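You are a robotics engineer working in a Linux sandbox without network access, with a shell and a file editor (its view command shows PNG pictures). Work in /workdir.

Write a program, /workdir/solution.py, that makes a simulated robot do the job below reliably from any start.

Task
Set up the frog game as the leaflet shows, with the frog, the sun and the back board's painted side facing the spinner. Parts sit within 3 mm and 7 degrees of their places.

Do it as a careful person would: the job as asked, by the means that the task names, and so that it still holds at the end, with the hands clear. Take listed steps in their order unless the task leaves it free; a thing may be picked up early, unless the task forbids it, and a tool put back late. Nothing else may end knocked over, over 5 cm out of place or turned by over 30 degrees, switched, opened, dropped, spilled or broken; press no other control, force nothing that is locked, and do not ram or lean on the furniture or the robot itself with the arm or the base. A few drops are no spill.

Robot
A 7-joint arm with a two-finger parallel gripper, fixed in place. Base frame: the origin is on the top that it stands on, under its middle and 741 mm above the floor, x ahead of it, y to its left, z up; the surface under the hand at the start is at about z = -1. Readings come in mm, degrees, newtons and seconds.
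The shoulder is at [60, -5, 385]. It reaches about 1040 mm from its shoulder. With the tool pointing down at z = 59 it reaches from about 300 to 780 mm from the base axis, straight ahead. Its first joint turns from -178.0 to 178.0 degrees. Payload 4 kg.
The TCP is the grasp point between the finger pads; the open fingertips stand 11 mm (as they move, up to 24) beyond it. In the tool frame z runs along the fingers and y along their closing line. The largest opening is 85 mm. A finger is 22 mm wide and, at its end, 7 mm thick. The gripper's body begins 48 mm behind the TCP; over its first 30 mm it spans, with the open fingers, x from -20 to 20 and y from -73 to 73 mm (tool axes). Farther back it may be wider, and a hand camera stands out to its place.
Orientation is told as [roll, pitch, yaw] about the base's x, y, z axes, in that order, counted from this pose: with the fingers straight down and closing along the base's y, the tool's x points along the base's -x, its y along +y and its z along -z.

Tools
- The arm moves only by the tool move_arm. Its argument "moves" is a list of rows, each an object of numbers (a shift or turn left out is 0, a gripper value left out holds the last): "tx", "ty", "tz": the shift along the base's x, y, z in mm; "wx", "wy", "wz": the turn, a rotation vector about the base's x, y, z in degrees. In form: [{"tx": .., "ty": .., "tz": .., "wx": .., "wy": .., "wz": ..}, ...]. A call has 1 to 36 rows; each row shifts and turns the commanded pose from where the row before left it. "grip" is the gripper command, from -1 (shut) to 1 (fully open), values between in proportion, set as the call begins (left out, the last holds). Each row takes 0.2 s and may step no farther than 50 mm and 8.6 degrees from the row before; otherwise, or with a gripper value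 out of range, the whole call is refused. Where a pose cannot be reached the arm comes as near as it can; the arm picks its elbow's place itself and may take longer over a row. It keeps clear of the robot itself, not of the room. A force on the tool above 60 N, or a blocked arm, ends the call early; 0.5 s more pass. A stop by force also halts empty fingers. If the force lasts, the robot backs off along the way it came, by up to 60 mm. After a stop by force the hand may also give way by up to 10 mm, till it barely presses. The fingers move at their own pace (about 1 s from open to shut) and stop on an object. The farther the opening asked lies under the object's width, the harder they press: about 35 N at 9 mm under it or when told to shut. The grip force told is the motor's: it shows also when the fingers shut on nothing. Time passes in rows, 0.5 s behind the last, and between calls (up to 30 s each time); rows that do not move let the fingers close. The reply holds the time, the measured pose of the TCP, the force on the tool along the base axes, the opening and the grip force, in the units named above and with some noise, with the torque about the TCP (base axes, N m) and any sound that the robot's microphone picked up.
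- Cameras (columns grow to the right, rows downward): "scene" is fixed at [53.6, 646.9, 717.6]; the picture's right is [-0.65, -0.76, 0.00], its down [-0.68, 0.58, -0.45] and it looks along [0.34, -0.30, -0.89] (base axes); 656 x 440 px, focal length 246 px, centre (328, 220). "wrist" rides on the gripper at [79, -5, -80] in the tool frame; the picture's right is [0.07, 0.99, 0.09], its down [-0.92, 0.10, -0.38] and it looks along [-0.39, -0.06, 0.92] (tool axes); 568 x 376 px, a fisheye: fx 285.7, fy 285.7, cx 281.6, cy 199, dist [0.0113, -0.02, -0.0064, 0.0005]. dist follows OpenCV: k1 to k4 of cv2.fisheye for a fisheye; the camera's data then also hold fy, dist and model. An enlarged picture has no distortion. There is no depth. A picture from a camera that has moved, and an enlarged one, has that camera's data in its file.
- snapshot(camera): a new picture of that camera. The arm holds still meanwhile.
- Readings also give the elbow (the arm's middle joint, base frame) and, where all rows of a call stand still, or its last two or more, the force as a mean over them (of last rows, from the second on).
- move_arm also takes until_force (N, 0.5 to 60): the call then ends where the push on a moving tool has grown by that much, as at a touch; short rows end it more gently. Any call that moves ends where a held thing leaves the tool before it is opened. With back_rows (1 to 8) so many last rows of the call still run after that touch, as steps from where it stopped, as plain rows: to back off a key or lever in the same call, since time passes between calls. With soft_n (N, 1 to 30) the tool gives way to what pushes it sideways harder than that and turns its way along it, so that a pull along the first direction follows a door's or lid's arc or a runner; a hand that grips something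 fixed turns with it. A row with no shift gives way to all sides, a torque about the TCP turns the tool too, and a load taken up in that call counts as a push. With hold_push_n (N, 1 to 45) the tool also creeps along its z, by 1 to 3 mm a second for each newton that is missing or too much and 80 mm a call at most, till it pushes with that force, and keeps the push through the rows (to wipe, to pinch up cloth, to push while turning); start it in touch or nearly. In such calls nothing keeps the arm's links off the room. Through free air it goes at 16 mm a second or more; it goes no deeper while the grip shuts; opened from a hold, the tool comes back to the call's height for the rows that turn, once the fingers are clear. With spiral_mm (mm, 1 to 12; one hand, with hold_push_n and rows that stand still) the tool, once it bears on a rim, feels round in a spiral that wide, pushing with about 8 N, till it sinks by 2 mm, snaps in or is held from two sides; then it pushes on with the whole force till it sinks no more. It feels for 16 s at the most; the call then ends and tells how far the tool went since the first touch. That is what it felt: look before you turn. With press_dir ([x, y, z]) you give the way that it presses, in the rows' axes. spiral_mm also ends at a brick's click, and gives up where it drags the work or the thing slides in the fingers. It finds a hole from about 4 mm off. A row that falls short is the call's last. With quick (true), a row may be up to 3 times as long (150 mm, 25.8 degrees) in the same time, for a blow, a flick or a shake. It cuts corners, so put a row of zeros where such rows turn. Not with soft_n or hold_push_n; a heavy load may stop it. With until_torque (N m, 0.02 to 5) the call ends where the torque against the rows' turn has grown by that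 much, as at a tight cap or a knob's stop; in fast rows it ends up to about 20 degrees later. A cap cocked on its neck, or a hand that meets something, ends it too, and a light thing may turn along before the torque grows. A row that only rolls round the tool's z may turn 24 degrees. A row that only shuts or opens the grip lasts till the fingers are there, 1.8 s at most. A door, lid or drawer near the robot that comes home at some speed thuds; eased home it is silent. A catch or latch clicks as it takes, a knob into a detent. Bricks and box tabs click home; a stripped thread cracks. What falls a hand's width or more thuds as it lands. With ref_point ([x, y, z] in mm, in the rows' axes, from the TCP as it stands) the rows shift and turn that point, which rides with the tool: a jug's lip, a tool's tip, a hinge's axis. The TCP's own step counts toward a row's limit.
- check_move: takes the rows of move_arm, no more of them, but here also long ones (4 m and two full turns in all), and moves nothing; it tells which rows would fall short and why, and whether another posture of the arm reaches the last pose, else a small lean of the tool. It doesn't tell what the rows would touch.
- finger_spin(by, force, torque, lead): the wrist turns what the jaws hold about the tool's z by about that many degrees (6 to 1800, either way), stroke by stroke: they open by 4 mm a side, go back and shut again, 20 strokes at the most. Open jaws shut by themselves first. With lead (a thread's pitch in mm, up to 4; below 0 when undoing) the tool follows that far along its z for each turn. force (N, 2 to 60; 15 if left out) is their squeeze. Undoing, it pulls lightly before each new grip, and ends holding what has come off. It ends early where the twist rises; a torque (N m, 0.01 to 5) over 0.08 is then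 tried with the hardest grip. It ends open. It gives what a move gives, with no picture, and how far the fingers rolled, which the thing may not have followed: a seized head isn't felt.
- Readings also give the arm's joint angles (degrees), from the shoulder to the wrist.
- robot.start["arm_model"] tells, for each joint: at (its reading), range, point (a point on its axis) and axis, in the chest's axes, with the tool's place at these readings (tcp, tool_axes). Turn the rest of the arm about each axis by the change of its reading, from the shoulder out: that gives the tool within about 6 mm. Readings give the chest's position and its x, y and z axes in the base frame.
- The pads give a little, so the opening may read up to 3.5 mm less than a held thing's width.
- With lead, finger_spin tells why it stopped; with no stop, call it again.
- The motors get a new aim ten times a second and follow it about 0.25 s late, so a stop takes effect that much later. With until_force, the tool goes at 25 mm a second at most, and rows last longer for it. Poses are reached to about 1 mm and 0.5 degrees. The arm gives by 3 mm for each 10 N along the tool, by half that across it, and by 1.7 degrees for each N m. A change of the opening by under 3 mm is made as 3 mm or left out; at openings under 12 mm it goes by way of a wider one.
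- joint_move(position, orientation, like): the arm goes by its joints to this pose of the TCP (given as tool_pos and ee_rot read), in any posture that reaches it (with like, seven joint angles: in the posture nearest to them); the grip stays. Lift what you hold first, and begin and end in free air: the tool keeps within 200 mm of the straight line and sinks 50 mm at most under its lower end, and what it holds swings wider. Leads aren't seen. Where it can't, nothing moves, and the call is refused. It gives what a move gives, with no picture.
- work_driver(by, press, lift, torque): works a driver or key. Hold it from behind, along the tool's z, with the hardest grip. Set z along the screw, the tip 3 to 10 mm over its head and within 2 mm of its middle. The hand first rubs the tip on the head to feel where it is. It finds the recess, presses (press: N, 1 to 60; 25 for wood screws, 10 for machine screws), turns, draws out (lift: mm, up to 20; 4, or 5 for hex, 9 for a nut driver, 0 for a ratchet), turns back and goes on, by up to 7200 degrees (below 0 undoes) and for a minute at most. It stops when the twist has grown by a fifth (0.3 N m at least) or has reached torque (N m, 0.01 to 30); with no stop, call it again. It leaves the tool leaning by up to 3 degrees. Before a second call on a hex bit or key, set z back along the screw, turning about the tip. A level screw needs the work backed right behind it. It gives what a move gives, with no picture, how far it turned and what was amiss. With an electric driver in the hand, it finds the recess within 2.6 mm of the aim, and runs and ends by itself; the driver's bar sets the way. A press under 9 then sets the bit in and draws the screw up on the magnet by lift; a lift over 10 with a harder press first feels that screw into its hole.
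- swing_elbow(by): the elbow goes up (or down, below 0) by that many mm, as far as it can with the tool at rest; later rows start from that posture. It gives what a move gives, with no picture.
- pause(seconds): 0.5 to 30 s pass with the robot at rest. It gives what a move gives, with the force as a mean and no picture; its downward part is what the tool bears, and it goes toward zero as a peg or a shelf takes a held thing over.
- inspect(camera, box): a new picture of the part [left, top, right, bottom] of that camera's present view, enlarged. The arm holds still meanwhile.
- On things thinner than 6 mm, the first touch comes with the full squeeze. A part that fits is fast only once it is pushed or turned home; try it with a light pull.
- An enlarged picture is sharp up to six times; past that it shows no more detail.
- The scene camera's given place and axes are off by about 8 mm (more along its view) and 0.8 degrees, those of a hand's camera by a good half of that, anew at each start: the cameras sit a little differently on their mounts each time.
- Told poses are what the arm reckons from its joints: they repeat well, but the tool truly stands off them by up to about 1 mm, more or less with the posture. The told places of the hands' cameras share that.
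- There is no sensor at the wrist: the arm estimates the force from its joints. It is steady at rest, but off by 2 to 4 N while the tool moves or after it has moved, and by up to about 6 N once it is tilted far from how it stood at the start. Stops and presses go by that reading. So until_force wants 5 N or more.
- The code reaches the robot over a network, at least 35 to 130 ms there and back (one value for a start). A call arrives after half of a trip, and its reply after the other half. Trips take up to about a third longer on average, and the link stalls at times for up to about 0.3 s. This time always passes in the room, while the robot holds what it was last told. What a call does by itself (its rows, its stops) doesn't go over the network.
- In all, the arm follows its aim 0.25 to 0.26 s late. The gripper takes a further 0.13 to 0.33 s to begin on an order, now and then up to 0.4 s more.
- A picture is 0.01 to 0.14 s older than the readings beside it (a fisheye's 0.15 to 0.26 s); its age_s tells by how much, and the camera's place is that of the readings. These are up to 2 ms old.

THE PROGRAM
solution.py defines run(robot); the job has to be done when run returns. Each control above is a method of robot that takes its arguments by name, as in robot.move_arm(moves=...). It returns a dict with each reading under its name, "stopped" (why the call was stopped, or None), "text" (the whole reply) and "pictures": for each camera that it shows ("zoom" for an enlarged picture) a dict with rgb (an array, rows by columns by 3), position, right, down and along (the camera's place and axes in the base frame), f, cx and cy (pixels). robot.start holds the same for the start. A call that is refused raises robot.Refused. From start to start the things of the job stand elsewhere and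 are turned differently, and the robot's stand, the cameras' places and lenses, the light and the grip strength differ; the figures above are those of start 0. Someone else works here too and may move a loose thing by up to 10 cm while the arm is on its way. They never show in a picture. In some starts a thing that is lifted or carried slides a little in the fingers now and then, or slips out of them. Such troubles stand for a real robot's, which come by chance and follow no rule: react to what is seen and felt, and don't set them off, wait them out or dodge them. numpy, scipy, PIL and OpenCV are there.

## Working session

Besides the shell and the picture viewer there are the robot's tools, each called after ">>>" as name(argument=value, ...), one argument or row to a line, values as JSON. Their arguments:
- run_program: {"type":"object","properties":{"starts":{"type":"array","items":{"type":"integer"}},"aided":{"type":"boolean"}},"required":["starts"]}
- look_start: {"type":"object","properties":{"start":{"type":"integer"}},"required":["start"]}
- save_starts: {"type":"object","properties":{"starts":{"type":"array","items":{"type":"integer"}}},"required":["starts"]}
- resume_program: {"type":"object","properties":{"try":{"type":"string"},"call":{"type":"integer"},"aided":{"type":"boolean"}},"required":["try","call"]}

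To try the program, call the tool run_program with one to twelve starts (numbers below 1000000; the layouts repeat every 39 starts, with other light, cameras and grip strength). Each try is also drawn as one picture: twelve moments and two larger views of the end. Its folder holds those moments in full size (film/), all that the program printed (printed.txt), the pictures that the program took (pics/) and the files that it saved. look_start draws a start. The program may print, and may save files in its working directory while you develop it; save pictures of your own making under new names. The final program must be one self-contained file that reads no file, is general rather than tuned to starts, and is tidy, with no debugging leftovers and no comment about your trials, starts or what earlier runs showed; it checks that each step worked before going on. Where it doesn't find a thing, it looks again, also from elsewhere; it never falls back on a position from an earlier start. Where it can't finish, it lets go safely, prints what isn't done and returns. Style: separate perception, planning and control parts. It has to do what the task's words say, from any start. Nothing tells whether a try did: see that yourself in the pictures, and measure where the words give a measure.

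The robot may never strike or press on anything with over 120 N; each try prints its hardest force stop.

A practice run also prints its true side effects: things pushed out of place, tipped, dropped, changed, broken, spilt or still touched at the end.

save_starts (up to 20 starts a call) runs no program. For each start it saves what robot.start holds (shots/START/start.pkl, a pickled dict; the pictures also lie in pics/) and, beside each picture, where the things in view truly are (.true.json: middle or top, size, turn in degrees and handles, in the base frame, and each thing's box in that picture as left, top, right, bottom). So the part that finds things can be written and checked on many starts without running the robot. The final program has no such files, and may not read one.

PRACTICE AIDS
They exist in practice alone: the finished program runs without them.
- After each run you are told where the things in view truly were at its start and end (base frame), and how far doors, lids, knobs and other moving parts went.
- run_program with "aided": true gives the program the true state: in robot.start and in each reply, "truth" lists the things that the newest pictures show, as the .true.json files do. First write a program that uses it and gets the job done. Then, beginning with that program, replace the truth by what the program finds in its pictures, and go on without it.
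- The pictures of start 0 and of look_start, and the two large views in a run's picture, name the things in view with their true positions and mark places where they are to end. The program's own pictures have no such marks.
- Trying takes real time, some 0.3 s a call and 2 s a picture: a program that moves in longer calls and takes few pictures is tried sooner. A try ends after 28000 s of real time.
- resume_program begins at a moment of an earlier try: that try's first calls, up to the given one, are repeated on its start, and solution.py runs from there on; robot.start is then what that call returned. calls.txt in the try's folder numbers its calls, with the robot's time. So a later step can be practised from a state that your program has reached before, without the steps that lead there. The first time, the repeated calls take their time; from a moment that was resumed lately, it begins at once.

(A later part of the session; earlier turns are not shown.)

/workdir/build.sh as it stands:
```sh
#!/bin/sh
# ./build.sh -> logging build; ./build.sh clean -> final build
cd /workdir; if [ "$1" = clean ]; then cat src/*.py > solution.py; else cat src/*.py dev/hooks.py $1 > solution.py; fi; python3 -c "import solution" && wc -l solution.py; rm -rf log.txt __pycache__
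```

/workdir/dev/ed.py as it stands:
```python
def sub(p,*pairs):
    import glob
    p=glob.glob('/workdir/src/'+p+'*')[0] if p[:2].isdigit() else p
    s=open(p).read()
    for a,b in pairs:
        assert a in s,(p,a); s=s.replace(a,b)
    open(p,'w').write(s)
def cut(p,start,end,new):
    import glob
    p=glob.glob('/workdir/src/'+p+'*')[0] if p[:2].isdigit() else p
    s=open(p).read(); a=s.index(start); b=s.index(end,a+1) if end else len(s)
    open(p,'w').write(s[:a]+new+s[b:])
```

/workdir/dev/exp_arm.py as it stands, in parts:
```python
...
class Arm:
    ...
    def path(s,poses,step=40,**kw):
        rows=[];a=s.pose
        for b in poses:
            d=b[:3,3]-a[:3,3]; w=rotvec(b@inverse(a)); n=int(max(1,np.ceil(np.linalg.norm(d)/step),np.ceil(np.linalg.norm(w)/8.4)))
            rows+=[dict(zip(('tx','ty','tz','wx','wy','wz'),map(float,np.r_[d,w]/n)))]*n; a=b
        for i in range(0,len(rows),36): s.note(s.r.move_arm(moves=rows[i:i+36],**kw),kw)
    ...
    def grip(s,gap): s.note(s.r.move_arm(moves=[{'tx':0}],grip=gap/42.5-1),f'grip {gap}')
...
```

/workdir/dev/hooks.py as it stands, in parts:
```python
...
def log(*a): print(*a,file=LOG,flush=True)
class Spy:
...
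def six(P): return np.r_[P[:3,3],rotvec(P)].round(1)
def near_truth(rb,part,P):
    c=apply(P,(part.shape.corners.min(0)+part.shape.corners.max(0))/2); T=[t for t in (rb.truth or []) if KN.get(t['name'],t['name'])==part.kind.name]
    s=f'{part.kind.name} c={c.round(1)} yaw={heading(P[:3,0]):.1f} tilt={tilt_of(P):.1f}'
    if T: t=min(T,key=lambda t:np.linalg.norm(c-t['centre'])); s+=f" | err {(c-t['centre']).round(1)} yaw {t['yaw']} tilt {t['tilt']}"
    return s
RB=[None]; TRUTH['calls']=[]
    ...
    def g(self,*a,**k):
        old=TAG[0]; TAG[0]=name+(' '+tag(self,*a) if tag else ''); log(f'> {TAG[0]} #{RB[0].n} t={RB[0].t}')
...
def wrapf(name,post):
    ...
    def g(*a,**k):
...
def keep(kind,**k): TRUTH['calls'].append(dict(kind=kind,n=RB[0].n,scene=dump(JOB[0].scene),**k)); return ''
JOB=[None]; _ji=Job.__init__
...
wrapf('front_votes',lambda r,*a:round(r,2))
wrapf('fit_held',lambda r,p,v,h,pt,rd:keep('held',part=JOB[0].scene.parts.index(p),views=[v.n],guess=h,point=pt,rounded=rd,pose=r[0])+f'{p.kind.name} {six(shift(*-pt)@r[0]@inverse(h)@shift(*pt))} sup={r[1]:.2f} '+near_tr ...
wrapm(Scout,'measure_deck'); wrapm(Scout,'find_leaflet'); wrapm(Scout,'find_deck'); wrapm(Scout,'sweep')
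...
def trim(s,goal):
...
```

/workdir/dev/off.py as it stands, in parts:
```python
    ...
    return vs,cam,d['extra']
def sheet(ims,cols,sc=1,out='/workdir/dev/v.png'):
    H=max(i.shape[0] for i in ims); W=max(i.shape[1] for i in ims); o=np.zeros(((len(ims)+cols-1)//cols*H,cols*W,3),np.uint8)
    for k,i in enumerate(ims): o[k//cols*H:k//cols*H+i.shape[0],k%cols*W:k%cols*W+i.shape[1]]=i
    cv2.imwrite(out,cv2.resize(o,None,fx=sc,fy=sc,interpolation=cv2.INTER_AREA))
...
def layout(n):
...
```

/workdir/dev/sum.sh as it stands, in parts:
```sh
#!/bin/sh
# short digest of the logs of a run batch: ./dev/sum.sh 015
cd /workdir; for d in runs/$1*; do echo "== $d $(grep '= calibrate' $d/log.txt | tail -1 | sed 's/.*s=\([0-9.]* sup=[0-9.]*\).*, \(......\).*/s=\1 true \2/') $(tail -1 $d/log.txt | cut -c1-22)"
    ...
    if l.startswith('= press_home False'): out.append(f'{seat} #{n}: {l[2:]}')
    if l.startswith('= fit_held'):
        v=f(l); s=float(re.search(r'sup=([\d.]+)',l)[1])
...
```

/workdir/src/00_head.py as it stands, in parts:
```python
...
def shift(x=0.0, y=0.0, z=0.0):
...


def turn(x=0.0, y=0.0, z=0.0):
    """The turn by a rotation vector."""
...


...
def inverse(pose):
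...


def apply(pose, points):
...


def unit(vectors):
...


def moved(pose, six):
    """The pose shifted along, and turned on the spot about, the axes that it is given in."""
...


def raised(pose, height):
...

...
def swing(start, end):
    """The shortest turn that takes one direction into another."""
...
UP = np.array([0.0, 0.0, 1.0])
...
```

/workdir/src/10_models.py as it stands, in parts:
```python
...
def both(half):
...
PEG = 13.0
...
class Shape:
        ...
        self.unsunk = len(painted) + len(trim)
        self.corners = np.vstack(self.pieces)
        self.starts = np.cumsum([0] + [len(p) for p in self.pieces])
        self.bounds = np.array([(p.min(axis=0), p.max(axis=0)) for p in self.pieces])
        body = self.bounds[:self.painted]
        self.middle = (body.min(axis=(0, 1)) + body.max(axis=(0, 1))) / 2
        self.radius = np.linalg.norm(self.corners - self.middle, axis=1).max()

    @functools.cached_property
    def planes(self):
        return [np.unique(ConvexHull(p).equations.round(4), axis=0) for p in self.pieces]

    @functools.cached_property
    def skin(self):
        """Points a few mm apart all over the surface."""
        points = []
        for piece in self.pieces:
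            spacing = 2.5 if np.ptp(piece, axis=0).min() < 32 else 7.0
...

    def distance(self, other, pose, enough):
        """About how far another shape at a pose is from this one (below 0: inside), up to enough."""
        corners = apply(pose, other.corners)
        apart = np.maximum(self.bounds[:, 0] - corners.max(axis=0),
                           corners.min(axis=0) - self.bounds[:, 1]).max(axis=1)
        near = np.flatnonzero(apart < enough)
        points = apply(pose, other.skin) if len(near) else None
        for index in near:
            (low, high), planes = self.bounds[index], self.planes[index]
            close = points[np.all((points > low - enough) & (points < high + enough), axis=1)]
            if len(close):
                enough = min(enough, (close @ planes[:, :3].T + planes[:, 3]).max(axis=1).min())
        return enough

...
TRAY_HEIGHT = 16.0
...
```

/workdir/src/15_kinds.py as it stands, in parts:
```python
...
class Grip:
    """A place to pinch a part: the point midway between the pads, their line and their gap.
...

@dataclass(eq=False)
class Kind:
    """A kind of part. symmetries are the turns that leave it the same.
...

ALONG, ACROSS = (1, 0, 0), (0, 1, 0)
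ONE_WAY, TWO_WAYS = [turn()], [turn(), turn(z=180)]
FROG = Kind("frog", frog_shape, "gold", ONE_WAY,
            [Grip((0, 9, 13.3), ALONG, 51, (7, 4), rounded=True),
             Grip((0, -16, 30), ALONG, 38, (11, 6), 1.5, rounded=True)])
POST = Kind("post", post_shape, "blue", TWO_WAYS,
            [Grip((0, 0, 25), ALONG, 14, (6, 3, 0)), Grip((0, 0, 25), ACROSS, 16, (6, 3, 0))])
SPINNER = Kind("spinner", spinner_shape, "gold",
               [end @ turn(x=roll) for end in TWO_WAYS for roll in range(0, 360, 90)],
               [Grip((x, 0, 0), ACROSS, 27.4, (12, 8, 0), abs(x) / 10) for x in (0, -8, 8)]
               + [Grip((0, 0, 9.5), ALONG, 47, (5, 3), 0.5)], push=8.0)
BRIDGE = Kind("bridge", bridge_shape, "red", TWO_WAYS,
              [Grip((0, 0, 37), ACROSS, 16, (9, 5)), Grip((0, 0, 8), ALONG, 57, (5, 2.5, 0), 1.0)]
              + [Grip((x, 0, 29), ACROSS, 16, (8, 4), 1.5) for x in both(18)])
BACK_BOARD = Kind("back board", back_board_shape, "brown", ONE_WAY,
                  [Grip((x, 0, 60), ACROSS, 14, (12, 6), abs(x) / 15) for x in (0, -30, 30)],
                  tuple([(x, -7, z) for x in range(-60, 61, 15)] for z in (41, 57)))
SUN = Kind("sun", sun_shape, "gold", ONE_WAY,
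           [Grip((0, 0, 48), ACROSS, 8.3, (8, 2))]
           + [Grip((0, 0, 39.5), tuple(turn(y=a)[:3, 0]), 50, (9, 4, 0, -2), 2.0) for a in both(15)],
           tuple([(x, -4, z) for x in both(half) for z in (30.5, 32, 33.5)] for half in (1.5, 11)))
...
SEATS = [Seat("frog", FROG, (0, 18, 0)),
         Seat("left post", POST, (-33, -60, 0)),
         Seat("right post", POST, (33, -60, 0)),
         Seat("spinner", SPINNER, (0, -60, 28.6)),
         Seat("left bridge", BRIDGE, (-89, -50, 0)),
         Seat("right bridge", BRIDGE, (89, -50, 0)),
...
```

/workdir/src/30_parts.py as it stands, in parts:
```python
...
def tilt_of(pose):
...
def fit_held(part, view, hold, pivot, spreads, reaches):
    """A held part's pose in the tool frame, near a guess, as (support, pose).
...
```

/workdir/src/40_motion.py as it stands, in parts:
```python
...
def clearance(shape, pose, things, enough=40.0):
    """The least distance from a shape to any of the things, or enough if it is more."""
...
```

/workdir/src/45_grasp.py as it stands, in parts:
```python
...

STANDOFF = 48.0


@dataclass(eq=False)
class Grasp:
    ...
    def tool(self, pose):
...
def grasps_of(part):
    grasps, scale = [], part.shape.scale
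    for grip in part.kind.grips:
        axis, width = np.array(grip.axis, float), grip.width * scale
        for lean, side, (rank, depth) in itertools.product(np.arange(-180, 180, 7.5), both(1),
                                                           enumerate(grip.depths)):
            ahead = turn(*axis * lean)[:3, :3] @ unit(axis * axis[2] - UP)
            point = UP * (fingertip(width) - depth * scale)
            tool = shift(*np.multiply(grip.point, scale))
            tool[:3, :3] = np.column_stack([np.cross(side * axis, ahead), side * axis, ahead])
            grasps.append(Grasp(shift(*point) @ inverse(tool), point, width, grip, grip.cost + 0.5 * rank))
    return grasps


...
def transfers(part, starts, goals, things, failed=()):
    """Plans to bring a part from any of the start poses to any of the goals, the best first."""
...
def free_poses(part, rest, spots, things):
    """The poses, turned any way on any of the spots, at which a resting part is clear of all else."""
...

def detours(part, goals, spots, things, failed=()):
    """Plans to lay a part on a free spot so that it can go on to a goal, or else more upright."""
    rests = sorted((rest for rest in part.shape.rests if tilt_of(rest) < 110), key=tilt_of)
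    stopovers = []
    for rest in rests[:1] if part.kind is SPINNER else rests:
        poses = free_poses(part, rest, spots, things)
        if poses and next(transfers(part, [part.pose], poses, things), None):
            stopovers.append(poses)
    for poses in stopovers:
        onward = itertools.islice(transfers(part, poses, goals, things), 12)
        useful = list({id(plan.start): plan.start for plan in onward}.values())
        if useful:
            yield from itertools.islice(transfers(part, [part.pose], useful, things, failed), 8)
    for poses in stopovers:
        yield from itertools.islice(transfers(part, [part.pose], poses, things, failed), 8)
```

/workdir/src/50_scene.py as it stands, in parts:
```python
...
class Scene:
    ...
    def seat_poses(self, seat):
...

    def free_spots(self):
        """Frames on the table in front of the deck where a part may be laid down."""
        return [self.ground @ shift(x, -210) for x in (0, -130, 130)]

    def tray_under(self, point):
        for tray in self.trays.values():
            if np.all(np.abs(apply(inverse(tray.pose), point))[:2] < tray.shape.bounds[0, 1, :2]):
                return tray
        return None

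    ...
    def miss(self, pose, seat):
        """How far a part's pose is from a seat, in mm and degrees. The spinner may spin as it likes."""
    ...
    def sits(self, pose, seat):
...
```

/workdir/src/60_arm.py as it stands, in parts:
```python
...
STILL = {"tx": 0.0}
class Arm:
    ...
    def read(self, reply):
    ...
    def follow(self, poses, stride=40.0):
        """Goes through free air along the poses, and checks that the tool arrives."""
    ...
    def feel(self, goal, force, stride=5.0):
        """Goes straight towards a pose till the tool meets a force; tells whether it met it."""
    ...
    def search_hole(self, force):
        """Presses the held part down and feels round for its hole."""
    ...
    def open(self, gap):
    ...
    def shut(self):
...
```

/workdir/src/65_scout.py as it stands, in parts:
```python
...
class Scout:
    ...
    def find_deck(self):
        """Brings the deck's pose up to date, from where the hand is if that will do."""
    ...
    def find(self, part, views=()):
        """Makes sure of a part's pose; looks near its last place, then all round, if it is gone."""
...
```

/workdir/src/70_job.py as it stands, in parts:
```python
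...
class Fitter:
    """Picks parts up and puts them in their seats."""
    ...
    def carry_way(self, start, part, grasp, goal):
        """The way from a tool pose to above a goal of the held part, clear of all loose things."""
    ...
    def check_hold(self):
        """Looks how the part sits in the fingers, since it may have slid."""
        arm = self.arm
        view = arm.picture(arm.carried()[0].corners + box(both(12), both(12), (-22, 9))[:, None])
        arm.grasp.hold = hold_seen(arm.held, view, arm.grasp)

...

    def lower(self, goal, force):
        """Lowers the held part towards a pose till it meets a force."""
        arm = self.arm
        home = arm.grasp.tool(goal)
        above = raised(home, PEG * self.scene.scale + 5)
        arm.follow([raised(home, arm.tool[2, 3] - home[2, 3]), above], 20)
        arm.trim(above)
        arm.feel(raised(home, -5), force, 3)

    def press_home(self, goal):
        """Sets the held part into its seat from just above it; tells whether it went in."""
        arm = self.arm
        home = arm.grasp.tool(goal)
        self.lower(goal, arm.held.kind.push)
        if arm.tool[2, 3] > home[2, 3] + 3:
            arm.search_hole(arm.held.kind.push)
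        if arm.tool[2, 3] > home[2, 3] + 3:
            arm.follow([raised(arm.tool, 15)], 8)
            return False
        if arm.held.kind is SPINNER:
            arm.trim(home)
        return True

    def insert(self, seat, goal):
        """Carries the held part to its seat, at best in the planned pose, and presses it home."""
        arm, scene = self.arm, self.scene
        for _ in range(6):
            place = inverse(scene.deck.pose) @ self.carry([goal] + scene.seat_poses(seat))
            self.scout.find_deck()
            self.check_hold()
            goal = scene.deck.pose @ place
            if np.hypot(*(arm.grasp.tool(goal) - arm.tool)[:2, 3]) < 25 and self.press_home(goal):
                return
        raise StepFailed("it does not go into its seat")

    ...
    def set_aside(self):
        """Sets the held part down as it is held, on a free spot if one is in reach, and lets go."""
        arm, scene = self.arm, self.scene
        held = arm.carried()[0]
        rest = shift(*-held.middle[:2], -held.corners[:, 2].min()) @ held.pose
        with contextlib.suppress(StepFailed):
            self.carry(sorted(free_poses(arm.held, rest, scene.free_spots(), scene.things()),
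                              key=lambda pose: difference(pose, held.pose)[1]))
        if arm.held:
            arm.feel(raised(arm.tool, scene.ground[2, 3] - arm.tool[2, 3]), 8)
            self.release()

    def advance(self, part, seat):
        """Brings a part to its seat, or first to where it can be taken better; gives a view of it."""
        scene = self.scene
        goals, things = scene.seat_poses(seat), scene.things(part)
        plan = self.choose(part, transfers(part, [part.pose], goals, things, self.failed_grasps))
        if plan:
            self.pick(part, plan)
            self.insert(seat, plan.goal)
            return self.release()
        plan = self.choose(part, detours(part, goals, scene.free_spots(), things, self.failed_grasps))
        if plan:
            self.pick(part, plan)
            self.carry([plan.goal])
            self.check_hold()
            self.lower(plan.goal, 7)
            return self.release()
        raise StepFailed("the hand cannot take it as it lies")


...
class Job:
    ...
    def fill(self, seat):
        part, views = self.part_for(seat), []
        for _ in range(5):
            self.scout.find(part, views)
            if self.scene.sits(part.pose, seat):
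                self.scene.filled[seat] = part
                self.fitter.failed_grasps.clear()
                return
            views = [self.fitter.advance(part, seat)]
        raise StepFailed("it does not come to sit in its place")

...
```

```bash
cd /workdir && python3 - <<'E'
import sys; sys.path.insert(0,'/workdir/dev')
from ed import *
cut('70','    def lower(self','    def insert(self','''    def lower(self, goal, force):
        """Lowers the held part towards a pose till it meets a force."""
        arm = self.arm
        home = arm.grasp.tool(goal)
        above = raised(home, PEG * self.scene.scale + 5)
        arm.follow([raised(home, max(arm.tool[2, 3], above[2, 3]) - home[2, 3])], 20)
        if not arm.feel(above, 10):
            arm.trim(above)
            arm.feel(raised(home, -6), force, 3)

    def press_home(self, goal):
        """Sets the held part into its seat from above it; tells whether it went in."""
        arm = self.arm
        home = arm.grasp.tool(goal)
        halfway = home[2, 3] + 0.45 * PEG * self.scene.scale
        self.lower(goal, arm.held.kind.push)
        if arm.tool[2, 3] > halfway:
            arm.search_hole(arm.held.kind.push)
        if arm.tool[2, 3] > halfway:
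            arm.follow([raised(arm.tool, 15)], 8)
            return False
        if arm.held.kind is SPINNER:
            arm.trim(raised(home, arm.tool[2, 3] - home[2, 3] + 1))
        return True

''')
sub('70',("""            self.scout.find(part, views)
            if self.scene.sits(part.pose, seat):
""","""            self.scout.find(part, views)
            if not self.scene.sits(part.pose, seat) and self.scene.miss(part.pose, seat)[0] < 20:
                self.scout.find_deck()
            if self.scene.sits(part.pose, seat):
"""))
sub('dev/hooks.py',("wrapf('fit_held',lambda r,p,v,h,pt,rd:keep('held',part=JOB[0].scene.parts.index(p),views=[v.n],guess=h,point=pt,rounded=rd,pose=r[0])+f'{p.kind.name} {six(shift(*-pt)@r[0]@inverse(h)@shift(*pt))} sup={r[1]:.2f} '+near_truth(RB[0],p,v.tool@r[0]))",
"wrapf('hold_seen',lambda r,p,v,g:keep('held',part=JOB[0].scene.parts.index(p),views=[v.n],guess=g.hold,point=g.point,rounded=g.grip.rounded,pose=r)+f'{p.kind.name} {six(shift(*-g.point)@r@inverse(g.hold)@shift(*g.point))} sup={fit_held(p,v,r,np.eye(4),[.4]*3+[.01]*3,(1.5,.6))[0]:.2f} '+near_truth(RB[0],p,v.tool@r))"))
sub('dev/sum.sh',("= fit_held","= hold_seen"),("s<.8:","s<.7:"))
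E
grep -h -A8 '> press_home' runs/016_start{22,36,403}/log.txt | grep -B6 -A3 "'until_force': 8" | grep -E "until_force|= lower|trim" | cut -c1-150; cd dev; python3 - <<'E'
from off import *
for k in (FROG,POST,SPINNER,BRIDGE,BACK_BOARD,SUN):
    print(k.name,[r[2,:3].round(2).tolist() for r in k.make(1).rests])
E
```

```text
  trim [ 0.7  0.1 -0.1] -> [0.2 0.2 0.3] 3
  #199 258.2 move_ {'moves': 8, 'until_force': 8.0} [523.5, 143.7, 96.1] [-0.3, -0.1, -142.1] F [0.4, 0.4, 8.0] gap 26.5 65.0 J [  6  50 -17  98  22  
= lower None [ 1.1 -0.5 -0.4 -0.  -0.1 -0.2]
  trim [-0.7 -0.1  0.3] -> [-0.7  0.2  0.3] 4
  #197 266.1 move_ {'moves': 8, 'until_force': 8.0} [493.9, 141.1, 99.2] [-0.1, -7.4, -132.4] F [1.6, 0.5, 0.4] gap 28.4 23.8 J [  2  53 -29  96  36  
  trim [0.2 0.  0.3] -> [0.2 0.  0.3] 0
  #195 257.7 move_ {'moves': 8, 'until_force': 8.0} [449.2, 232.9, 83.1] [0.1, -0.2, -122.5] F [0.9, -0.4, 0.4] gap 25.1 47.3 J [ 35  47   6 105  -8  
= lower None [-0.5  0.1 -0.8 -0.2 -0.  -0.2]
  trim [0.4 0.3 0.8] -> [ 0.1  0.2 -0.2] 1
frog [[0.0, -0.64, -0.77], [-0.98, 0.11, -0.17], [0.98, 0.11, -0.17], [0.0, -0.4, 0.92], [0.0, 0.4, 0.92]]
post [[1.0, 0.0, 0.0], [-1.0, 0.0, 0.0], [0.0, -1.0, 0.0], [0.0, 1.0, 0.0], [0.0, -0.0, -1.0]]
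spinner [[0.0, -0.0, -1.0], [0.0, 0.0, 1.0], [0.0, 1.0, 0.0], [0.0, -1.0, 0.0]]
bridge [[0.0, 1.0, 0.0], [0.0, -1.0, 0.0], [0.2, 0.0, -0.98], [-0.2, 0.0, -0.98]]
back board [[0.0, 1.0, 0.0], [0.0, -1.0, 0.0]]
sun [[0.0, -1.0, -0.06], [0.0, 1.0, -0.06], [0.95, 0.0, 0.31], [-0.95, 0.0, 0.31], [0.0, 0.0, 1.0]]
```

```bash
cd /workdir/dev; cat > mc.py <<'E'
# planner coverage for dropped parts: mc.py SEATINDEX N [seed]
from off import *
si=int(sys.argv[1]); N=int(sys.argv[2]); seed=int(sys.argv[3]) if len(sys.argv)>3 else 0; seat=SEATS[si]; res=[]
def case(k):
    rng=np.random.default_rng(k); n=int(rng.integers(39)); sc=layout(n)
    for s in SEATS[:si+1]:
        c=[p for p in sc.parts if p.kind is s.kind and p not in sc.filled.values()]
        p=min(c,key=lambda p:1e9 if p.pose is None else sc.miss(p.pose,s)[0])
        if s is not seat: p.pose=sc.seat_poses(s)[0]; sc.filled[s]=p
    if p.pose is None: return None
    a,b=p.middle,sc.seat_poses(seat)[0][:3,3]; R=[r for r in p.shape.rests]
    hs=np.array([apply(r,p.shape.middle)[2] for r in R]); w=(hs.min()/hs)**3
    for _ in range(300):
        xy=(a+(b-a)*rng.uniform(0,1)+rng.normal(0,35,3))[:2]; ri=rng.choice(len(R),p=w/w.sum()); P=shift(*xy)@turn(z=rng.uniform(0,360))@R[ri]
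        for nm,t in [('deck',sc.deck)]+[('tray',t) for t in sc.trays.values()]+[('table',sc.table)]:
            if np.all(np.abs(apply(inverse(t.pose),[*xy,0]))[:2]<t.shape.bounds[0,1,:2]): break
        P=raised(P,apply(t.pose,t.shape.bounds[0,1])[2])
        if clearance(p.shape,raised(P,.6),sc.things(p),1)>0.3: p.pose=P; return n,sc,p,nm,ri,rng
for k in range(seed,seed+N):
    c=case(k)
    if not c: continue
    n,sc,p,nm,ri,rng=c; loc=apply(inverse(sc.ground),p.middle).round(); gap=clearance(p.shape,raised(p.pose,.6),[t for t in sc.things(p) if t is not sc.table and not(nm=='deck' and t is sc.deck) and not (nm=='tray' and t in sc.trays.values())])
    steps=[]; t0=time.time(); ok=False
    for step in range(5):
        p.pose=moved(p.pose,rng.normal(0,[.4,.4,.6,1,1,1]))
        goals,things=sc.seat_poses(seat),sc.things(p)
        plan=next(transfers(p,[p.pose],goals,things),None); ok=plan is not None
        plan=plan or next(detours(p,goals,sc.free_spots(),things),None)
        if not plan: break
        steps.append(f'g{p.kind.grips.index(plan.grasp.grip)}:{plan.cost:.0f}:{180-tilt_of(plan.grasp.tool(plan.start)):.0f}/{180-tilt_of(plan.grasp.tool(plan.goal)):.0f}>{tilt_of(plan.goal):.0f}'); p.pose=plan.goal
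        if ok: break
    res.append((ok,len(steps),time.time()-t0))
    if not ok or len(steps)>2 or '-v' in sys.argv: print(k,'L',n,nm,'rest',ri,loc,f'gap {gap:.0f}','OK' if ok else 'FAIL',*steps,f'{res[-1][2]:.0f}s',flush=True)
r=np.array(res); print(seat.name,'ok',r[:,0].mean().round(2),'of',len(r),'steps',np.bincount(r[r[:,0]>0,1].astype(int)),'t',r[:,2].mean().round(1),r[:,2].max().round())
E
cd /workdir; python3 - <<'E'
import sys; sys.path.insert(0,'/workdir/dev')
from ed import *
cut('15','ALONG, ACROSS =','@dataclass(eq=False)\nclass Seat','''ALONG, ACROSS, ENDWISE = (1, 0, 0), (0, 1, 0), (0, 0, 1)
ONE_WAY, TWO_WAYS = [turn()], [turn(), turn(z=180)]

FROG = Kind("frog", frog_shape, "gold", ONE_WAY,
            [Grip((0, 9, 13.3), ALONG, 51, (7, 4), rounded=True),
             Grip((0, -16, 30), ALONG, 38, (11, 6), 1.5, rounded=True),
             Grip((0, 0, 7), ACROSS, 65, (12, 7), 3.0, rounded=True)])
POST = Kind("post", post_shape, "blue", TWO_WAYS,
            [Grip((0, 0, 25), ALONG, 14, (6, 3, 0, -2.5)), Grip((0, 0, 25), ACROSS, 16, (6, 3, 0, -2.5)),
             Grip((0, 0, 12.5), ENDWISE, 51, (4, 2, 0), 3.0)])
SPINNER = Kind("spinner", spinner_shape, "gold",
               [end @ turn(x=roll) for end in TWO_WAYS for roll in range(0, 360, 90)],
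               [Grip((x, 0, 0), ACROSS, 27.4, (12, 8, 0), abs(x) / 10) for x in (0, -8, 8)]
               + [Grip((0, 0, 9.5), ALONG, 47, (5, 3), 0.5)], push=8.0)
BRIDGE = Kind("bridge", bridge_shape, "red", TWO_WAYS,
              [Grip((0, 0, 37), ACROSS, 16, (9, 5)), Grip((0, 0, 9), ALONG, 57, (5, 2.5, 0, -2.5), 1.0)]
              + [Grip((x, 0, 29), ACROSS, 16, (8, 4), 1.5) for x in both(18)]
              + [Grip((x, 0, 5), ALONG, 9, (5, 2), 3.0) for x in both(24)])
BACK_BOARD = Kind("back board", back_board_shape, "brown", ONE_WAY,
                  [Grip((x, 0, 60), ACROSS, 14, (12, 6), abs(x) / 15) for x in (0, -30, 30)],
                  tuple([(x, -7, z) for x in range(-60, 61, 15)] for z in (41, 57)))
SUN = Kind("sun", sun_shape, "gold", ONE_WAY,
           [Grip((0, 0, 48), ACROSS, 8.3, (8, 2)), Grip((0, 0, 10), ALONG, 28, (4, 1, -2), 2.0),
            Grip((0, 0, 32.6), ENDWISE, 65.3, (3, 1), 4.0)]
           + [Grip((0, 0, 39.5), tuple(turn(y=a)[:3, 0]), 50, (9, 4, 0, -3), 2.0) for a in both(15)],
           tuple([(x, -4, z) for x in both(half) for z in (30.5, 32, 33.5)] for half in (1.5, 11)))


''')
sub('45',("turn(*axis * lean)[:3, :3] @ unit(axis * axis[2] - UP)","-(turn(*axis * lean) @ swing(ALONG, axis))[:3, 2]"))
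E
cd dev; export OMP_NUM_THREADS=1 OPENBLAS_NUM_THREADS=1; (timeout 500 python3 mc.py 2 40 > a.txt 2>&1 &  timeout 500 python3 mc.py 5 40 > b.txt 2>&1; wait); cat a.txt b.txt
```

```text
12 L 23 deck rest 0 [-21. -41.  59.] gap 1 FAIL 1s
19 L 22 deck rest 2 [  8. -28.  61.] gap 1 FAIL 1s
24 L 14 table rest 1 [-151.  -16.    7.] gap 6 FAIL 1s
right post ok 0.92 of 40 steps [ 0 25 12] t 1.3 9.0
21 L 11 table rest 3 [ -32. -158.   18.] gap 36 FAIL 3s
22 L 30 tray rest 3 [-195.  -64.   36.] gap 40 FAIL 3s
right bridge ok 0.95 of 40 steps [ 0 21 17] t 2.0 5.0
```

```bash
cd /workdir/dev; export OMP_NUM_THREADS=1 OPENBLAS_NUM_THREADS=1; (timeout 550 python3 mc.py 0 30 0 -v > a.txt 2>&1 &  (timeout 250 python3 mc.py 7 30 0 -v; timeout 250 python3 mc.py 3 30) > b.txt 2>&1; wait); cat a.txt b.txt
```

```text
0 L 33 tray rest 2 [-178.   74.   39.] gap 28 FAIL g2:3:7/7>100 g2:3:7/7>100 g2:3:7/7>100 g2:3:7/7>100 g2:3:7/7>100 4s
1 L 18 deck rest 0 [11. 60. 70.] gap 40 OK g1:15:43/74>23 g0:1:16/8>0 2s
2 L 32 deck rest 1 [-83.  80.  80.] gap 40 FAIL g2:3:7/7>100 g2:3:6/7>100 g2:3:7/7>100 g2:3:6/7>100 g2:3:7/7>100 11s
3 L 31 deck rest 1 [-67. -17.  72.] gap 40 FAIL g2:3:7/7>100 g2:3:6/7>100 g2:3:6/7>100 g2:3:6/7>100 g2:3:6/7>100 10s
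4 L 28 tray rest 0 [-195.  -13.   32.] gap 18 FAIL 0s
5 L 26 deck rest 0 [-51.  10.  72.] gap 40 FAIL 1s
6 L 17 deck rest 0 [-133.  -57.   74.] gap 39 OK g1:14:42/74>23 g0:1:10/15>0 2s
7 L 36 deck rest 2 [ 7. 35. 81.] gap 40 FAIL g2:3:7/7>100 g2:3:6/7>100 g2:3:6/7>100 g2:3:7/7>100 g2:3:8/7>100 7s
8 L 28 deck rest 0 [ 13. -27.  73.] gap 40 FAIL 0s
9 L 16 deck rest 3 [-124.  -13.   96.] gap 40 OK g0:1:18/8>0 0s
10 L 30 deck rest 0 [-41.  48.  71.] gap 40 FAIL 1s
11 L 5 deck rest 3 [-110.   62.   85.] gap 37 OK g0:1:14/8>0 0s
12 L 23 deck rest 0 [-46.  29.  67.] gap 40 OK g1:15:43/74>23 g0:1:10/15>0 2s
13 L 34 deck rest 3 [-60.  46.  86.] gap 40 OK g0:1:8/15>0 0s
14 L 5 deck rest 0 [-14.  25.  66.] gap 40 FAIL 1s
15 L 36 deck rest 0 [18.  8. 73.] gap 40 FAIL 0s
16 L 21 deck rest 1 [-25.  45.  83.] gap 40 FAIL g2:3:8/7>100 g2:3:7/7>100 g2:3:6/7>100 g2:3:8/7>100 g2:3:8/7>100 7s
17 L 28 deck rest 1 [-80.   1.  81.] gap 40 FAIL g2:3:8/7>100 g2:3:7/7>100 g2:3:6/7>100 g2:3:6/7>100 g2:3:7/7>100 6s
18 L 34 deck rest 1 [-56.  74.  73.] gap 40 FAIL g2:3:7/7>100 g2:3:7/7>100 g2:3:7/7>100 g2:3:7/7>100 g2:3:7/7>100 9s
19 L 22 deck rest 1 [-15.  43.  75.] gap 40 FAIL g2:3:6/7>100 g2:3:7/7>100 g2:3:8/7>100 g2:3:6/7>100 g2:3:7/7>100 8s
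20 L 34 tray rest 0 [-171.   70.   29.] gap 21 FAIL 1s
21 L 11 deck rest 4 [-56. -72.  85.] gap 40 OK g0:1:8/15>0 0s
22 L 30 deck rest 0 [-13.  37.  71.] gap 40 FAIL 1s
23 L 1 tray rest 0 [-236.   51.   29.] gap 40 OK g1:15:43/74>23 g0:1:8/15>0 1s
24 L 14 deck rest 1 [-113.   15.   79.] gap 40 FAIL g2:3:6/7>100 g2:3:8/7>100 g2:3:8/7>100 g2:3:6/7>100 g2:3:6/7>100 7s
25 L 19 deck rest 2 [-88.  12.  78.] gap 40 FAIL g2:3:8/7>100 g2:3:7/7>100 g2:3:7/7>100 g2:3:7/7>100 g2:3:8/7>100 6s
26 L 33 tray rest 0 [-240.   71.   32.] gap 38 FAIL 1s
27 L 0 deck rest 2 [-112.   62.   82.] gap 40 FAIL g2:3:7/7>100 g2:3:7/7>100 g2:3:7/7>100 g2:3:5/7>100 g2:3:6/7>100 7s
28 L 25 deck rest 0 [-8. 32. 74.] gap 40 OK g1:13:49/67>23 g0:1:16/8>0 2s
29 L 36 deck rest 0 [-98.  29.  73.] gap 40 OK g1:17:43/74>23 g0:1:15/8>0 2s
frog ok 0.33 of 30 steps [0 4 6] t 3.4 11.0
0 L 33 tray rest 1 [256. -40.  22.] gap 40 OK g3:13:41/54>0 g0:0:1/0>0 4s
1 L 18 tray rest 2 [217.  83.  39.] gap 29 OK g0:0:3/3>72 g0:5:49/22>0 5s
2 L 32 tray rest 0 [228.  92.  23.] gap 20 OK g1:12:34/60>0 1s
3 L 31 tray rest 0 [190.  93.  21.] gap 21 OK g4:15:26/68>0 g0:0:1/0>0 6s
4 L 28 tray rest 0 [194.  32.  23.] gap 21 OK g3:12:46/47>0 0s
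5 L 26 tray rest 0 [225.  15.  22.] gap 40 OK g4:13:25/68>0 0s
6 L 17 tray rest 1 [188.  59.  23.] gap 20 OK g2:13:32/62>72 g0:7:27/45>0 5s
7 L 36 tray rest 1 [189.  17.  23.] gap 21 OK g1:2:2/3>93 g3:12:48/47>0 g0:0:1/0>0 7s
8 L 28 tray rest 1 [174.  64.  23.] gap 6 OK g1:2:3/4>93 g4:12:47/47>0 g0:0:2/0>0 7s
9 L 16 tray rest 1 [205.  20.  23.] gap 31 OK g3:12:39/54>0 g0:0:2/0>0 4s
10 L 30 tray rest 0 [184.  -0.  22.] gap 23 OK g4:15:17/76>0 0s
11 L 5 tray rest 1 [185.  53.  21.] gap 33 OK g1:2:5/4>93 g3:12:35/61>0 6s
12 L 23 tray rest 1 [164.   9.  21.] gap 12 OK g2:12:37/55>72 g0:6:36/38>0 5s
13 L 34 tray rest 1 [220.  -6.  21.] gap 40 OK g3:12:40/54>0 g0:0:2/0>0 4s
14 L 5 tray rest 1 [284.  83.  21.] gap 25 OK g3:17:24/68>0 0s
15 L 36 tray rest 0 [182.  97.  23.] gap 15 OK g1:15:26/68>0 1s
16 L 21 deck rest 0 [132.  42.  66.] gap 5 OK g3:12:39/54>0 1s
17 L 28 tray rest 0 [191.  38.  23.] gap 22 OK g3:12:40/54>0 1s
18 L 34 tray rest 1 [177.  11.  21.] gap 23 OK g3:13:25/68>0 g0:0:0/0>0 7s
19 L 22 tray rest 1 [166.  68.  21.] gap 12 OK g1:3:4/3>93 g3:11:40/54>0 g0:0:2/0>0 9s
20 L 34 tray rest 0 [257.  15.  21.] gap 40 OK g3:13:47/47>0 0s
21 L 11 deck rest 2 [116. -18.  73.] gap 13 OK g0:8:26/45>0 g0:0:2/0>0 7s
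22 L 30 tray rest 2 [219.  12.  40.] gap 40 OK g0:7:21/52>0 g0:0:2/0>0 3s
23 L 1 tray rest 1 [279.  41.  20.] gap 40 OK g1:2:3/3>93 g1:2:2/4>93 g4:11:48/47>0 9s
24 L 14 tray rest 0 [194.   5.  22.] gap 29 OK g4:13:25/68>0 1s
25 L 19 tray rest 0 [288.  24.  22.] gap 40 OK g3:14:56/40>0 1s
26 L 33 deck rest 1 [104.  24.  62.] gap 16 OK g3:14:25/68>0 g0:0:2/0>0 7s
27 L 0 tray rest 1 [207.  94.  23.] gap 6 FAIL g1:2:3/3>93 g1:2:4/3>93 g1:2:3/3>93 g1:2:3/3>93 g1:2:4/3>93 17s
28 L 25 tray rest 1 [196. 105.  23.] gap 1 OK g4:3:3/3>93 g1:2:3/3>93 g3:11:40/54>0 g0:0:2/0>0 10s
29 L 36 tray rest 0 [209. 104.  23.] gap 22 OK g1:15:25/68>0 1s
sun ok 0.97 of 30 steps [ 0 12 12  4  1] t 4.2 17.0
0 L 33 tray rest 3 [177. -50.  30.] gap 5 FAIL 0s
1 L 18 table rest 2 [148. -49.  13.] gap 0 FAIL 0s
2 L 32 tray rest 2 [258. -39.  31.] gap 10 FAIL 0s
11 L 5 deck rest 3 [ 94. -40.  64.] gap 33 FAIL 0s
12 L 23 tray rest 2 [ 207. -100.   28.] gap 40 FAIL 0s
14 L 5 tray rest 2 [247. -85.  28.] gap 34 FAIL 0s
18 L 34 deck rest 2 [ 58. -29.  65.] gap 5 FAIL 0s
24 L 14 tray rest 2 [176. -65.  30.] gap 24 FAIL 0s
25 L 19 deck rest 0 [ 51. -88.  69.] gap 8 FAIL 1s
26 L 33 deck rest 3 [  26. -101.   70.] gap 2 FAIL 0s
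27 L 0 tray rest 3 [232. -29.  31.] gap 22 FAIL 0s
28 L 25 deck rest 3 [ 10. -45.  73.] gap 2 FAIL 0s
spinner ok 0.6 of 30 steps [ 0 16  2] t 0.4 2.0
```

```bash
cd /workdir; python3 - <<'E'
import sys,re; sys.path.insert(0,'/workdir/dev')
from ed import *
s=open('src/10_models.py').read(); a=s.index('    @functools.cached_property\n    def rests'); b=s.index('    def distance(')
body=s[a:b].split('\n',1)[1]
open('dev/off.py','a').write('\n'.join(l[4:] for l in body.split('\n'))+'Shape.rests=property(rests)\n')
cut('10','    @functools.cached_property\n    def rests','    def distance(','''    def resting(self, up):
        """The pose in which the shape touches a level top at the origin, with a direction of its own up."""
        pose = swing(up, UP) @ shift(*-self.middle)
        return raised(pose, -apply(pose, self.corners)[:, 2].min())

''')
cut('15','@dataclass(eq=False)\nclass Kind','@dataclass(eq=False)\nclass Seat','''@dataclass(eq=False)
class Kind:
    """A kind of part. symmetries are the turns that leave it the same.

    rests tell which of its directions may point up when it is put down for a new grip, the most
    useful first. On a part whose outline is the same from both sides, marks holds points that are
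    painted on the front, and as many plain ones. push is the force that seats it, in N.
    """
    name: str
    make: callable
    paint: str
    symmetries: list
    grips: list
    rests: list
    marks: tuple = None
    push: float = 14.0


ALONG, ACROSS, ENDWISE = (1, 0, 0), (0, 1, 0), (0, 0, 1)
ON_END, ON_FACE = [(1, 0, 0), (-1, 0, 0)], [(0, 1, 0), (0, -1, 0)]
ONE_WAY, TWO_WAYS = [turn()], [turn(), turn(z=180)]

FROG = Kind("frog", frog_shape, "gold", ONE_WAY,
            grips=[Grip((0, 9, 13.3), ALONG, 51, (7, 4), rounded=True),
                   Grip((0, -16, 30), ALONG, 38, (11, 6), 1.5, rounded=True),
                   Grip((0, -1.5, 15), ACROSS, 63, (8, 5), 3.0, rounded=True)],
            rests=[(0, y, 1) for y in (-0.43, 0.43, -1.1)] + [(x, 0.11, -0.17) for x in both(1)])
POST = Kind("post", post_shape, "blue", TWO_WAYS,
            grips=[Grip((0, 0, 25), ALONG, 14, (6, 3, 0, -2.5)),
                   Grip((0, 0, 25), ACROSS, 16, (6, 3, 0, -2.5)),
                   Grip((0, 0, 12.5), ENDWISE, 51, (4, 2, 0), 3.0)],
            rests=ON_END + ON_FACE)
SPINNER = Kind("spinner", spinner_shape, "gold",
               [end @ turn(x=roll) for end in TWO_WAYS for roll in range(0, 360, 90)],
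               grips=[Grip((x, 0, 0), ACROSS, 27.4, (12, 8, 0), abs(x) / 10) for x in (0, -8, 8)]
               + [Grip((0, 0, 9.5), ALONG, 47, (5, 3), 0.5)],
               rests=[ENDWISE], push=8.0)
BRIDGE = Kind("bridge", bridge_shape, "red", TWO_WAYS,
              grips=[Grip((0, 0, 37), ACROSS, 16, (9, 5)), Grip((0, 0, 9), ALONG, 57, (5, 2.5, 0, -2.5), 1.0)]
              + [Grip((x, 0, 29), ACROSS, 16, (8, 4), 1.5) for x in both(18)]
              + [Grip((x, 0, 5), ALONG, 9, (5, 2), 3.0) for x in both(24)],
              rests=ON_FACE)
BACK_BOARD = Kind("back board", back_board_shape, "brown", ONE_WAY,
                  grips=[Grip((x, 0, 60), ACROSS, 14, (12, 6), abs(x) / 15) for x in (0, -30, 30)]
                  + [Grip((x, 0, 37.7), ENDWISE, 75.4, (4, 0, -2), 3.0) for x in both(25)],
                  rests=ON_END + ON_FACE,
                  marks=tuple([(x, -7, z) for x in range(-60, 61, 15)] for z in (41, 57)))
SUN = Kind("sun", sun_shape, "gold", ONE_WAY,
           grips=[Grip((0, 0, 48), ACROSS, 8.3, (8, 2)), Grip((0, 0, 10), ALONG, 28, (4, 1, -2), 2.0),
                  Grip((0, 0, 32.6), ENDWISE, 65.3, (3, 1), 4.0)]
           + [Grip((0, 0, 39.5), tuple(turn(y=a)[:3, 0]), 50, (9, 3, 0, -2, -4), 2.0) for a in both(15)],
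           rests=[ENDWISE] + [(0, y, -0.06) for y in both(1)],
           marks=tuple([(x, -4, z) for x in both(half) for z in (30.5, 32, 33.5)] for half in (1.5, 11)))


''')
cut('45','def detours',None,'''def detours(part, goals, spots, things, failed=()):
    """Plans to put a part on a free spot so that it can go on to a goal, or else more upright."""
    stopovers = [free_poses(part, part.shape.resting(up), spots, things) for up in part.kind.rests]
    stopovers = [poses for poses in stopovers if poses and next(transfers(part, [part.pose], poses, things), None)]
    for poses in stopovers:
        onward = itertools.islice(transfers(part, [raised(pose, -DOUBT) for pose in poses], goals, things), 12)
        useful = list({id(plan.start): raised(plan.start, DOUBT) for plan in onward}.values())
        if useful:
            yield from itertools.islice(transfers(part, [part.pose], useful, things, failed), 8)
    for poses in stopovers:
        yield from itertools.islice(transfers(part, [part.pose], poses, things, failed), 8)


''')
sub('45',("STANDOFF = 48.0\n","STANDOFF = 48.0\nDOUBT = 1.0\n"))
sub('dev/mc.py',("        goals,things=","        p.pose=min((p.pose@same for same in p.kind.symmetries),key=lambda q:round(tilt_of(q)))\n        goals,things="))
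E
cd dev; export OMP_NUM_THREADS=1 OPENBLAS_NUM_THREADS=1; ( (timeout 300 python3 mc.py 0 20 0 -v;timeout 250 python3 mc.py 3 30) > a.txt 2>&1 &  (timeout 250 python3 mc.py 7 30; timeout 300 python3 mc.py 6 16 0 -v) > b.txt 2>&1; wait); cat a.txt b.txt
```

```text
0 L 33 tray rest 2 [-178.   74.   39.] gap 28 OK g2:3:7/7>100 g2:12:62/38>0 2s
1 L 18 deck rest 0 [11. 60. 70.] gap 40 OK g1:15:43/74>23 g0:1:16/8>0 2s
2 L 32 deck rest 1 [-83.  80.  80.] gap 40 OK g2:3:7/7>100 g2:13:47/52>0 3s
3 L 31 deck rest 1 [-67. -17.  72.] gap 40 OK g2:12:56/45>0 0s
4 L 28 tray rest 0 [-195.  -13.   32.] gap 18 OK g1:9:33/57>48 g0:2:33/15>0 2s
5 L 26 deck rest 0 [-51.  10.  72.] gap 40 OK g0:8:58/35>48 g0:3:33/15>0 3s
6 L 17 deck rest 0 [-133.  -57.   74.] gap 39 OK g1:14:42/74>23 g0:1:10/15>0 2s
7 L 36 deck rest 2 [ 7. 35. 81.] gap 40 OK g2:4:7/7>100 g2:12:41/60>0 2s
8 L 28 deck rest 0 [ 13. -27.  73.] gap 40 FAIL 1s
9 L 16 deck rest 3 [-124.  -13.   96.] gap 40 OK g0:1:18/8>0 0s
10 L 30 deck rest 0 [-41.  48.  71.] gap 40 OK g0:9:27/65>48 g0:3:33/15>0 3s
11 L 5 deck rest 3 [-110.   62.   85.] gap 37 OK g0:1:14/8>0 0s
12 L 23 deck rest 0 [-46.  29.  67.] gap 40 OK g1:15:43/74>23 g0:1:10/15>0 2s
13 L 34 deck rest 3 [-60.  46.  86.] gap 40 OK g0:1:8/15>0 0s
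14 L 5 deck rest 0 [-14.  25.  66.] gap 40 OK g0:8:27/65>48 g0:2:25/22>0 2s
15 L 36 deck rest 0 [18.  8. 73.] gap 40 OK g0:9:37/57>48 g0:3:33/15>0 2s
16 L 21 deck rest 1 [-25.  45.  83.] gap 40 OK g2:14:41/60>0 0s
17 L 28 deck rest 1 [-80.   1.  81.] gap 40 OK g2:4:8/7>100 g2:13:62/37>0 2s
18 L 34 deck rest 1 [-56.  74.  73.] gap 40 OK g2:13:42/60>0 0s
19 L 22 deck rest 1 [-15.  43.  75.] gap 40 OK g2:13:40/63>23 g0:1:14/8>0 3s
frog ok 0.95 of 20 steps [ 0  6 13] t 1.5 3.0
1 L 18 table rest 2 [148. -49.  13.] gap 0 FAIL 1s
spinner ok 0.97 of 30 steps [ 0 27  2] t 0.4 3.0
1 L 18 tray rest 2 [217.  83.  39.] gap 29 FAIL 3s
6 L 17 tray rest 1 [188.  59.  23.] gap 20 OK g1:2:3/3>93 g3:11:41/54>0 g0:0:1/0>0 4s
7 L 36 tray rest 1 [189.  17.  23.] gap 21 OK g1:2:2/3>93 g3:12:48/47>0 g0:0:1/0>0 6s
12 L 23 tray rest 1 [164.   9.  21.] gap 12 OK g1:2:4/4>93 g4:11:32/61>0 g0:0:0/0>0 6s
19 L 22 tray rest 1 [166.  68.  21.] gap 12 OK g1:3:4/3>93 g3:11:40/54>0 g0:0:2/0>0 7s
23 L 1 tray rest 1 [279.  41.  20.] gap 40 OK g1:2:3/3>93 g3:13:43/54>0 g0:1:2/0>0 9s
27 L 0 tray rest 1 [207.  94.  23.] gap 6 FAIL g1:2:3/3>93 g1:2:4/3>93 g1:2:3/3>93 g1:2:3/3>93 g1:2:4/3>93 16s
28 L 25 tray rest 1 [196. 105.  23.] gap 1 OK g4:3:3/3>93 g1:2:3/3>93 g3:11:40/54>0 g0:0:2/0>0 9s
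sun ok 0.93 of 30 steps [ 0 12 10  5  1] t 3.9 16.0
0 L 33 tray rest 1 [343. -98.  23.] gap 40 OK g3:12:44/45>90 g0:8:45/45>0 3s
1 L 18 tray rest 1 [250.  12.  23.] gap 11 OK g3:13:23/68>90 g0:8:44/45>0 3s
2 L 32 tray rest 0 [314.  -6.  24.] gap 21 OK g4:12:30/60>90 g0:8:45/45>0 3s
3 L 31 tray rest 1 [190. -90.  21.] gap 3 OK g4:12:30/60>90 g0:8:45/45>0 2s
4 L 28 deck rest 0 [128.  94.  65.] gap 1 OK g4:11:31/60>90 g0:8:38/52>0 7s
5 L 26 tray rest 0 [297. -42.  23.] gap 34 OK g4:12:44/45>90 g0:8:46/45>0 4s
6 L 17 tray rest 1 [278. -40.  24.] gap 29 OK g3:11:30/60>90 g0:8:38/52>0 3s
7 L 36 tray rest 0 [300.  54.  24.] gap 5 OK g4:10:45/45>90 g0:9:37/52>0 3s
8 L 28 tray rest 0 [281.  -2.  24.] gap 15 OK g4:11:29/60>90 g0:8:60/30>0 1s
9 L 16 deck rest 0 [55. 96. 66.] gap 12 OK g3:13:31/60>90 g0:9:40/52>0 3s
10 L 30 tray rest 0 [267. -43.  23.] gap 20 OK g4:13:45/45>90 g0:8:58/30>0 3s
11 L 5 tray rest 0 [242. -15.  21.] gap 14 OK g4:12:45/45>90 g0:8:38/52>0 3s
12 L 23 tray rest 1 [281. -42.  22.] gap 33 OK g3:12:23/68>90 g0:8:38/52>0 4s
13 L 34 deck rest 1 [16. 85. 59.] gap 2 OK g4:13:16/75>90 g0:8:38/52>0 6s
14 L 5 tray rest 1 [327.  31.  21.] gap 15 OK g4:11:40/52>90 g0:7:38/52>0 3s
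15 L 36 deck rest 0 [127.  66.  65.] gap 2 OK g3:11:37/52>90 g0:8:68/22>0 5s
back board ok 1.0 of 16 steps [ 0  0 16] t 3.6 7.0
```

```bash
cd /workdir; python3 - <<'E'
import sys,re; sys.path.insert(0,'/workdir/dev')
from ed import *
cut('45','def detours',None,'''def detours(part, goals, areas, things, failed=()):
    """Plans to put a part on a free spot so that it can go on to a goal, or else lies better."""
    def plans_to(poses):
        return itertools.islice(transfers(part, [part.pose], poses, things, failed) if poses else (), 8)

    stopovers = []
    for spots, up in itertools.product(areas, part.kind.rests):
        poses = free_poses(part, part.shape.resting(up), spots, things)
        if next(plans_to(poses), None):
            stopovers.append(poses)
            onward = transfers(part, [raised(pose, -DOUBT) for pose in poses], goals, things)
            useful = {id(plan.start): raised(plan.start, DOUBT) for plan in itertools.islice(onward, 12)}
            yield from plans_to(list(useful.values()))
    for poses in stopovers:
        yield from plans_to(poses)


''')
cut('50','    def free_spots','    def tray_under','''    def free_areas(self):
        """Lists of frames where a part may be put down: in front of the deck, and on the trays."""
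        return [[self.ground @ shift(x, -210) for x in (0, -130, 130)],
                [tray.pose @ shift(0, y, TRAY_HEIGHT * self.scale) for tray in self.trays.values() for y in (-60, 10)]]

''')
sub('70',("goals, scene.free_spots(), things","goals, scene.free_areas(), things"),("rest, scene.free_spots(), scene","rest, scene.free_areas()[0], scene"))
sub('dev/mc.py',("free_spots","free_areas"))
E
cd dev; export OMP_NUM_THREADS=1 OPENBLAS_NUM_THREADS=1; ( (timeout 280 python3 mc.py 0 50 100;timeout 280 python3 mc.py 4 60 100) > a.txt 2>&1 &  (timeout 350 python3 mc.py 7 50; timeout 200 python3 mc.py 6 30 100) > b.txt 2>&1; wait); cat a.txt b.txt | grep -v OK
```

```text
127 L 19 tray rest 1 [-170.   75.   39.] gap 2 FAIL 1s
130 L 28 tray rest 0 [-219.   20.   32.] gap 40 FAIL 1s
frog ok 0.96 of 50 steps [ 0 16 32] t 1.2 4.0
left bridge ok 1.0 of 60 steps [ 0 36 23  1] t 2.3 21.0
1 L 18 tray rest 2 [217.  83.  39.] gap 29 FAIL 6s
49 L 1 table rest 1 [ 45. 128.   6.] gap 10 FAIL 3s
sun ok 0.96 of 50 steps [ 0 19 21  7  1] t 4.7 15.0
back board ok 1.0 of 30 steps [ 0  0 29  1] t 2.8 5.0
```

```bash
cd /workdir; cat > dev/drop.py <<'E'

# ---- development only: let go of parts on the way, to practise recovery ----
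_carry=Fitter.carry; DROP={}
def carry(self,goals):
    arm=self.arm
    if not DROP:
        rng=DROP['rng']=np.random.default_rng(int(abs(RB[0].start['tool_pos'][0])*10)+SEED)
        DROP['todo']=list(SETS[rng.integers(len(SETS))]); log('! DROPS',DROP['todo'])
    if arm.held.kind.name in DROP['todo'] and TAG[0]=='insert':
        DROP['todo'].remove(arm.held.kind.name)
        way=self.carry_way(arm.tool,arm.held,arm.grasp,goals[0]); k=max(1,int(len(way)*DROP['rng'].uniform(0.1,1)))
        arm.follow(way[:k],30); log('! DROP',arm.held.kind.name,k,len(way),f'#{RB[0].n}')
        arm.robot.move_arm(moves=[STILL],grip=float(min(1,2*(arm.gap+12)/85-1))); arm.shut()
    return _carry(self,goals)
Fitter.carry=carry
SEED=0; SETS=[('frog','spinner','bridge','sun'),('post','back board','sun'),('frog','back board')]
E
./build.sh dev/drop.py
```

```text
2165 solution.py
```

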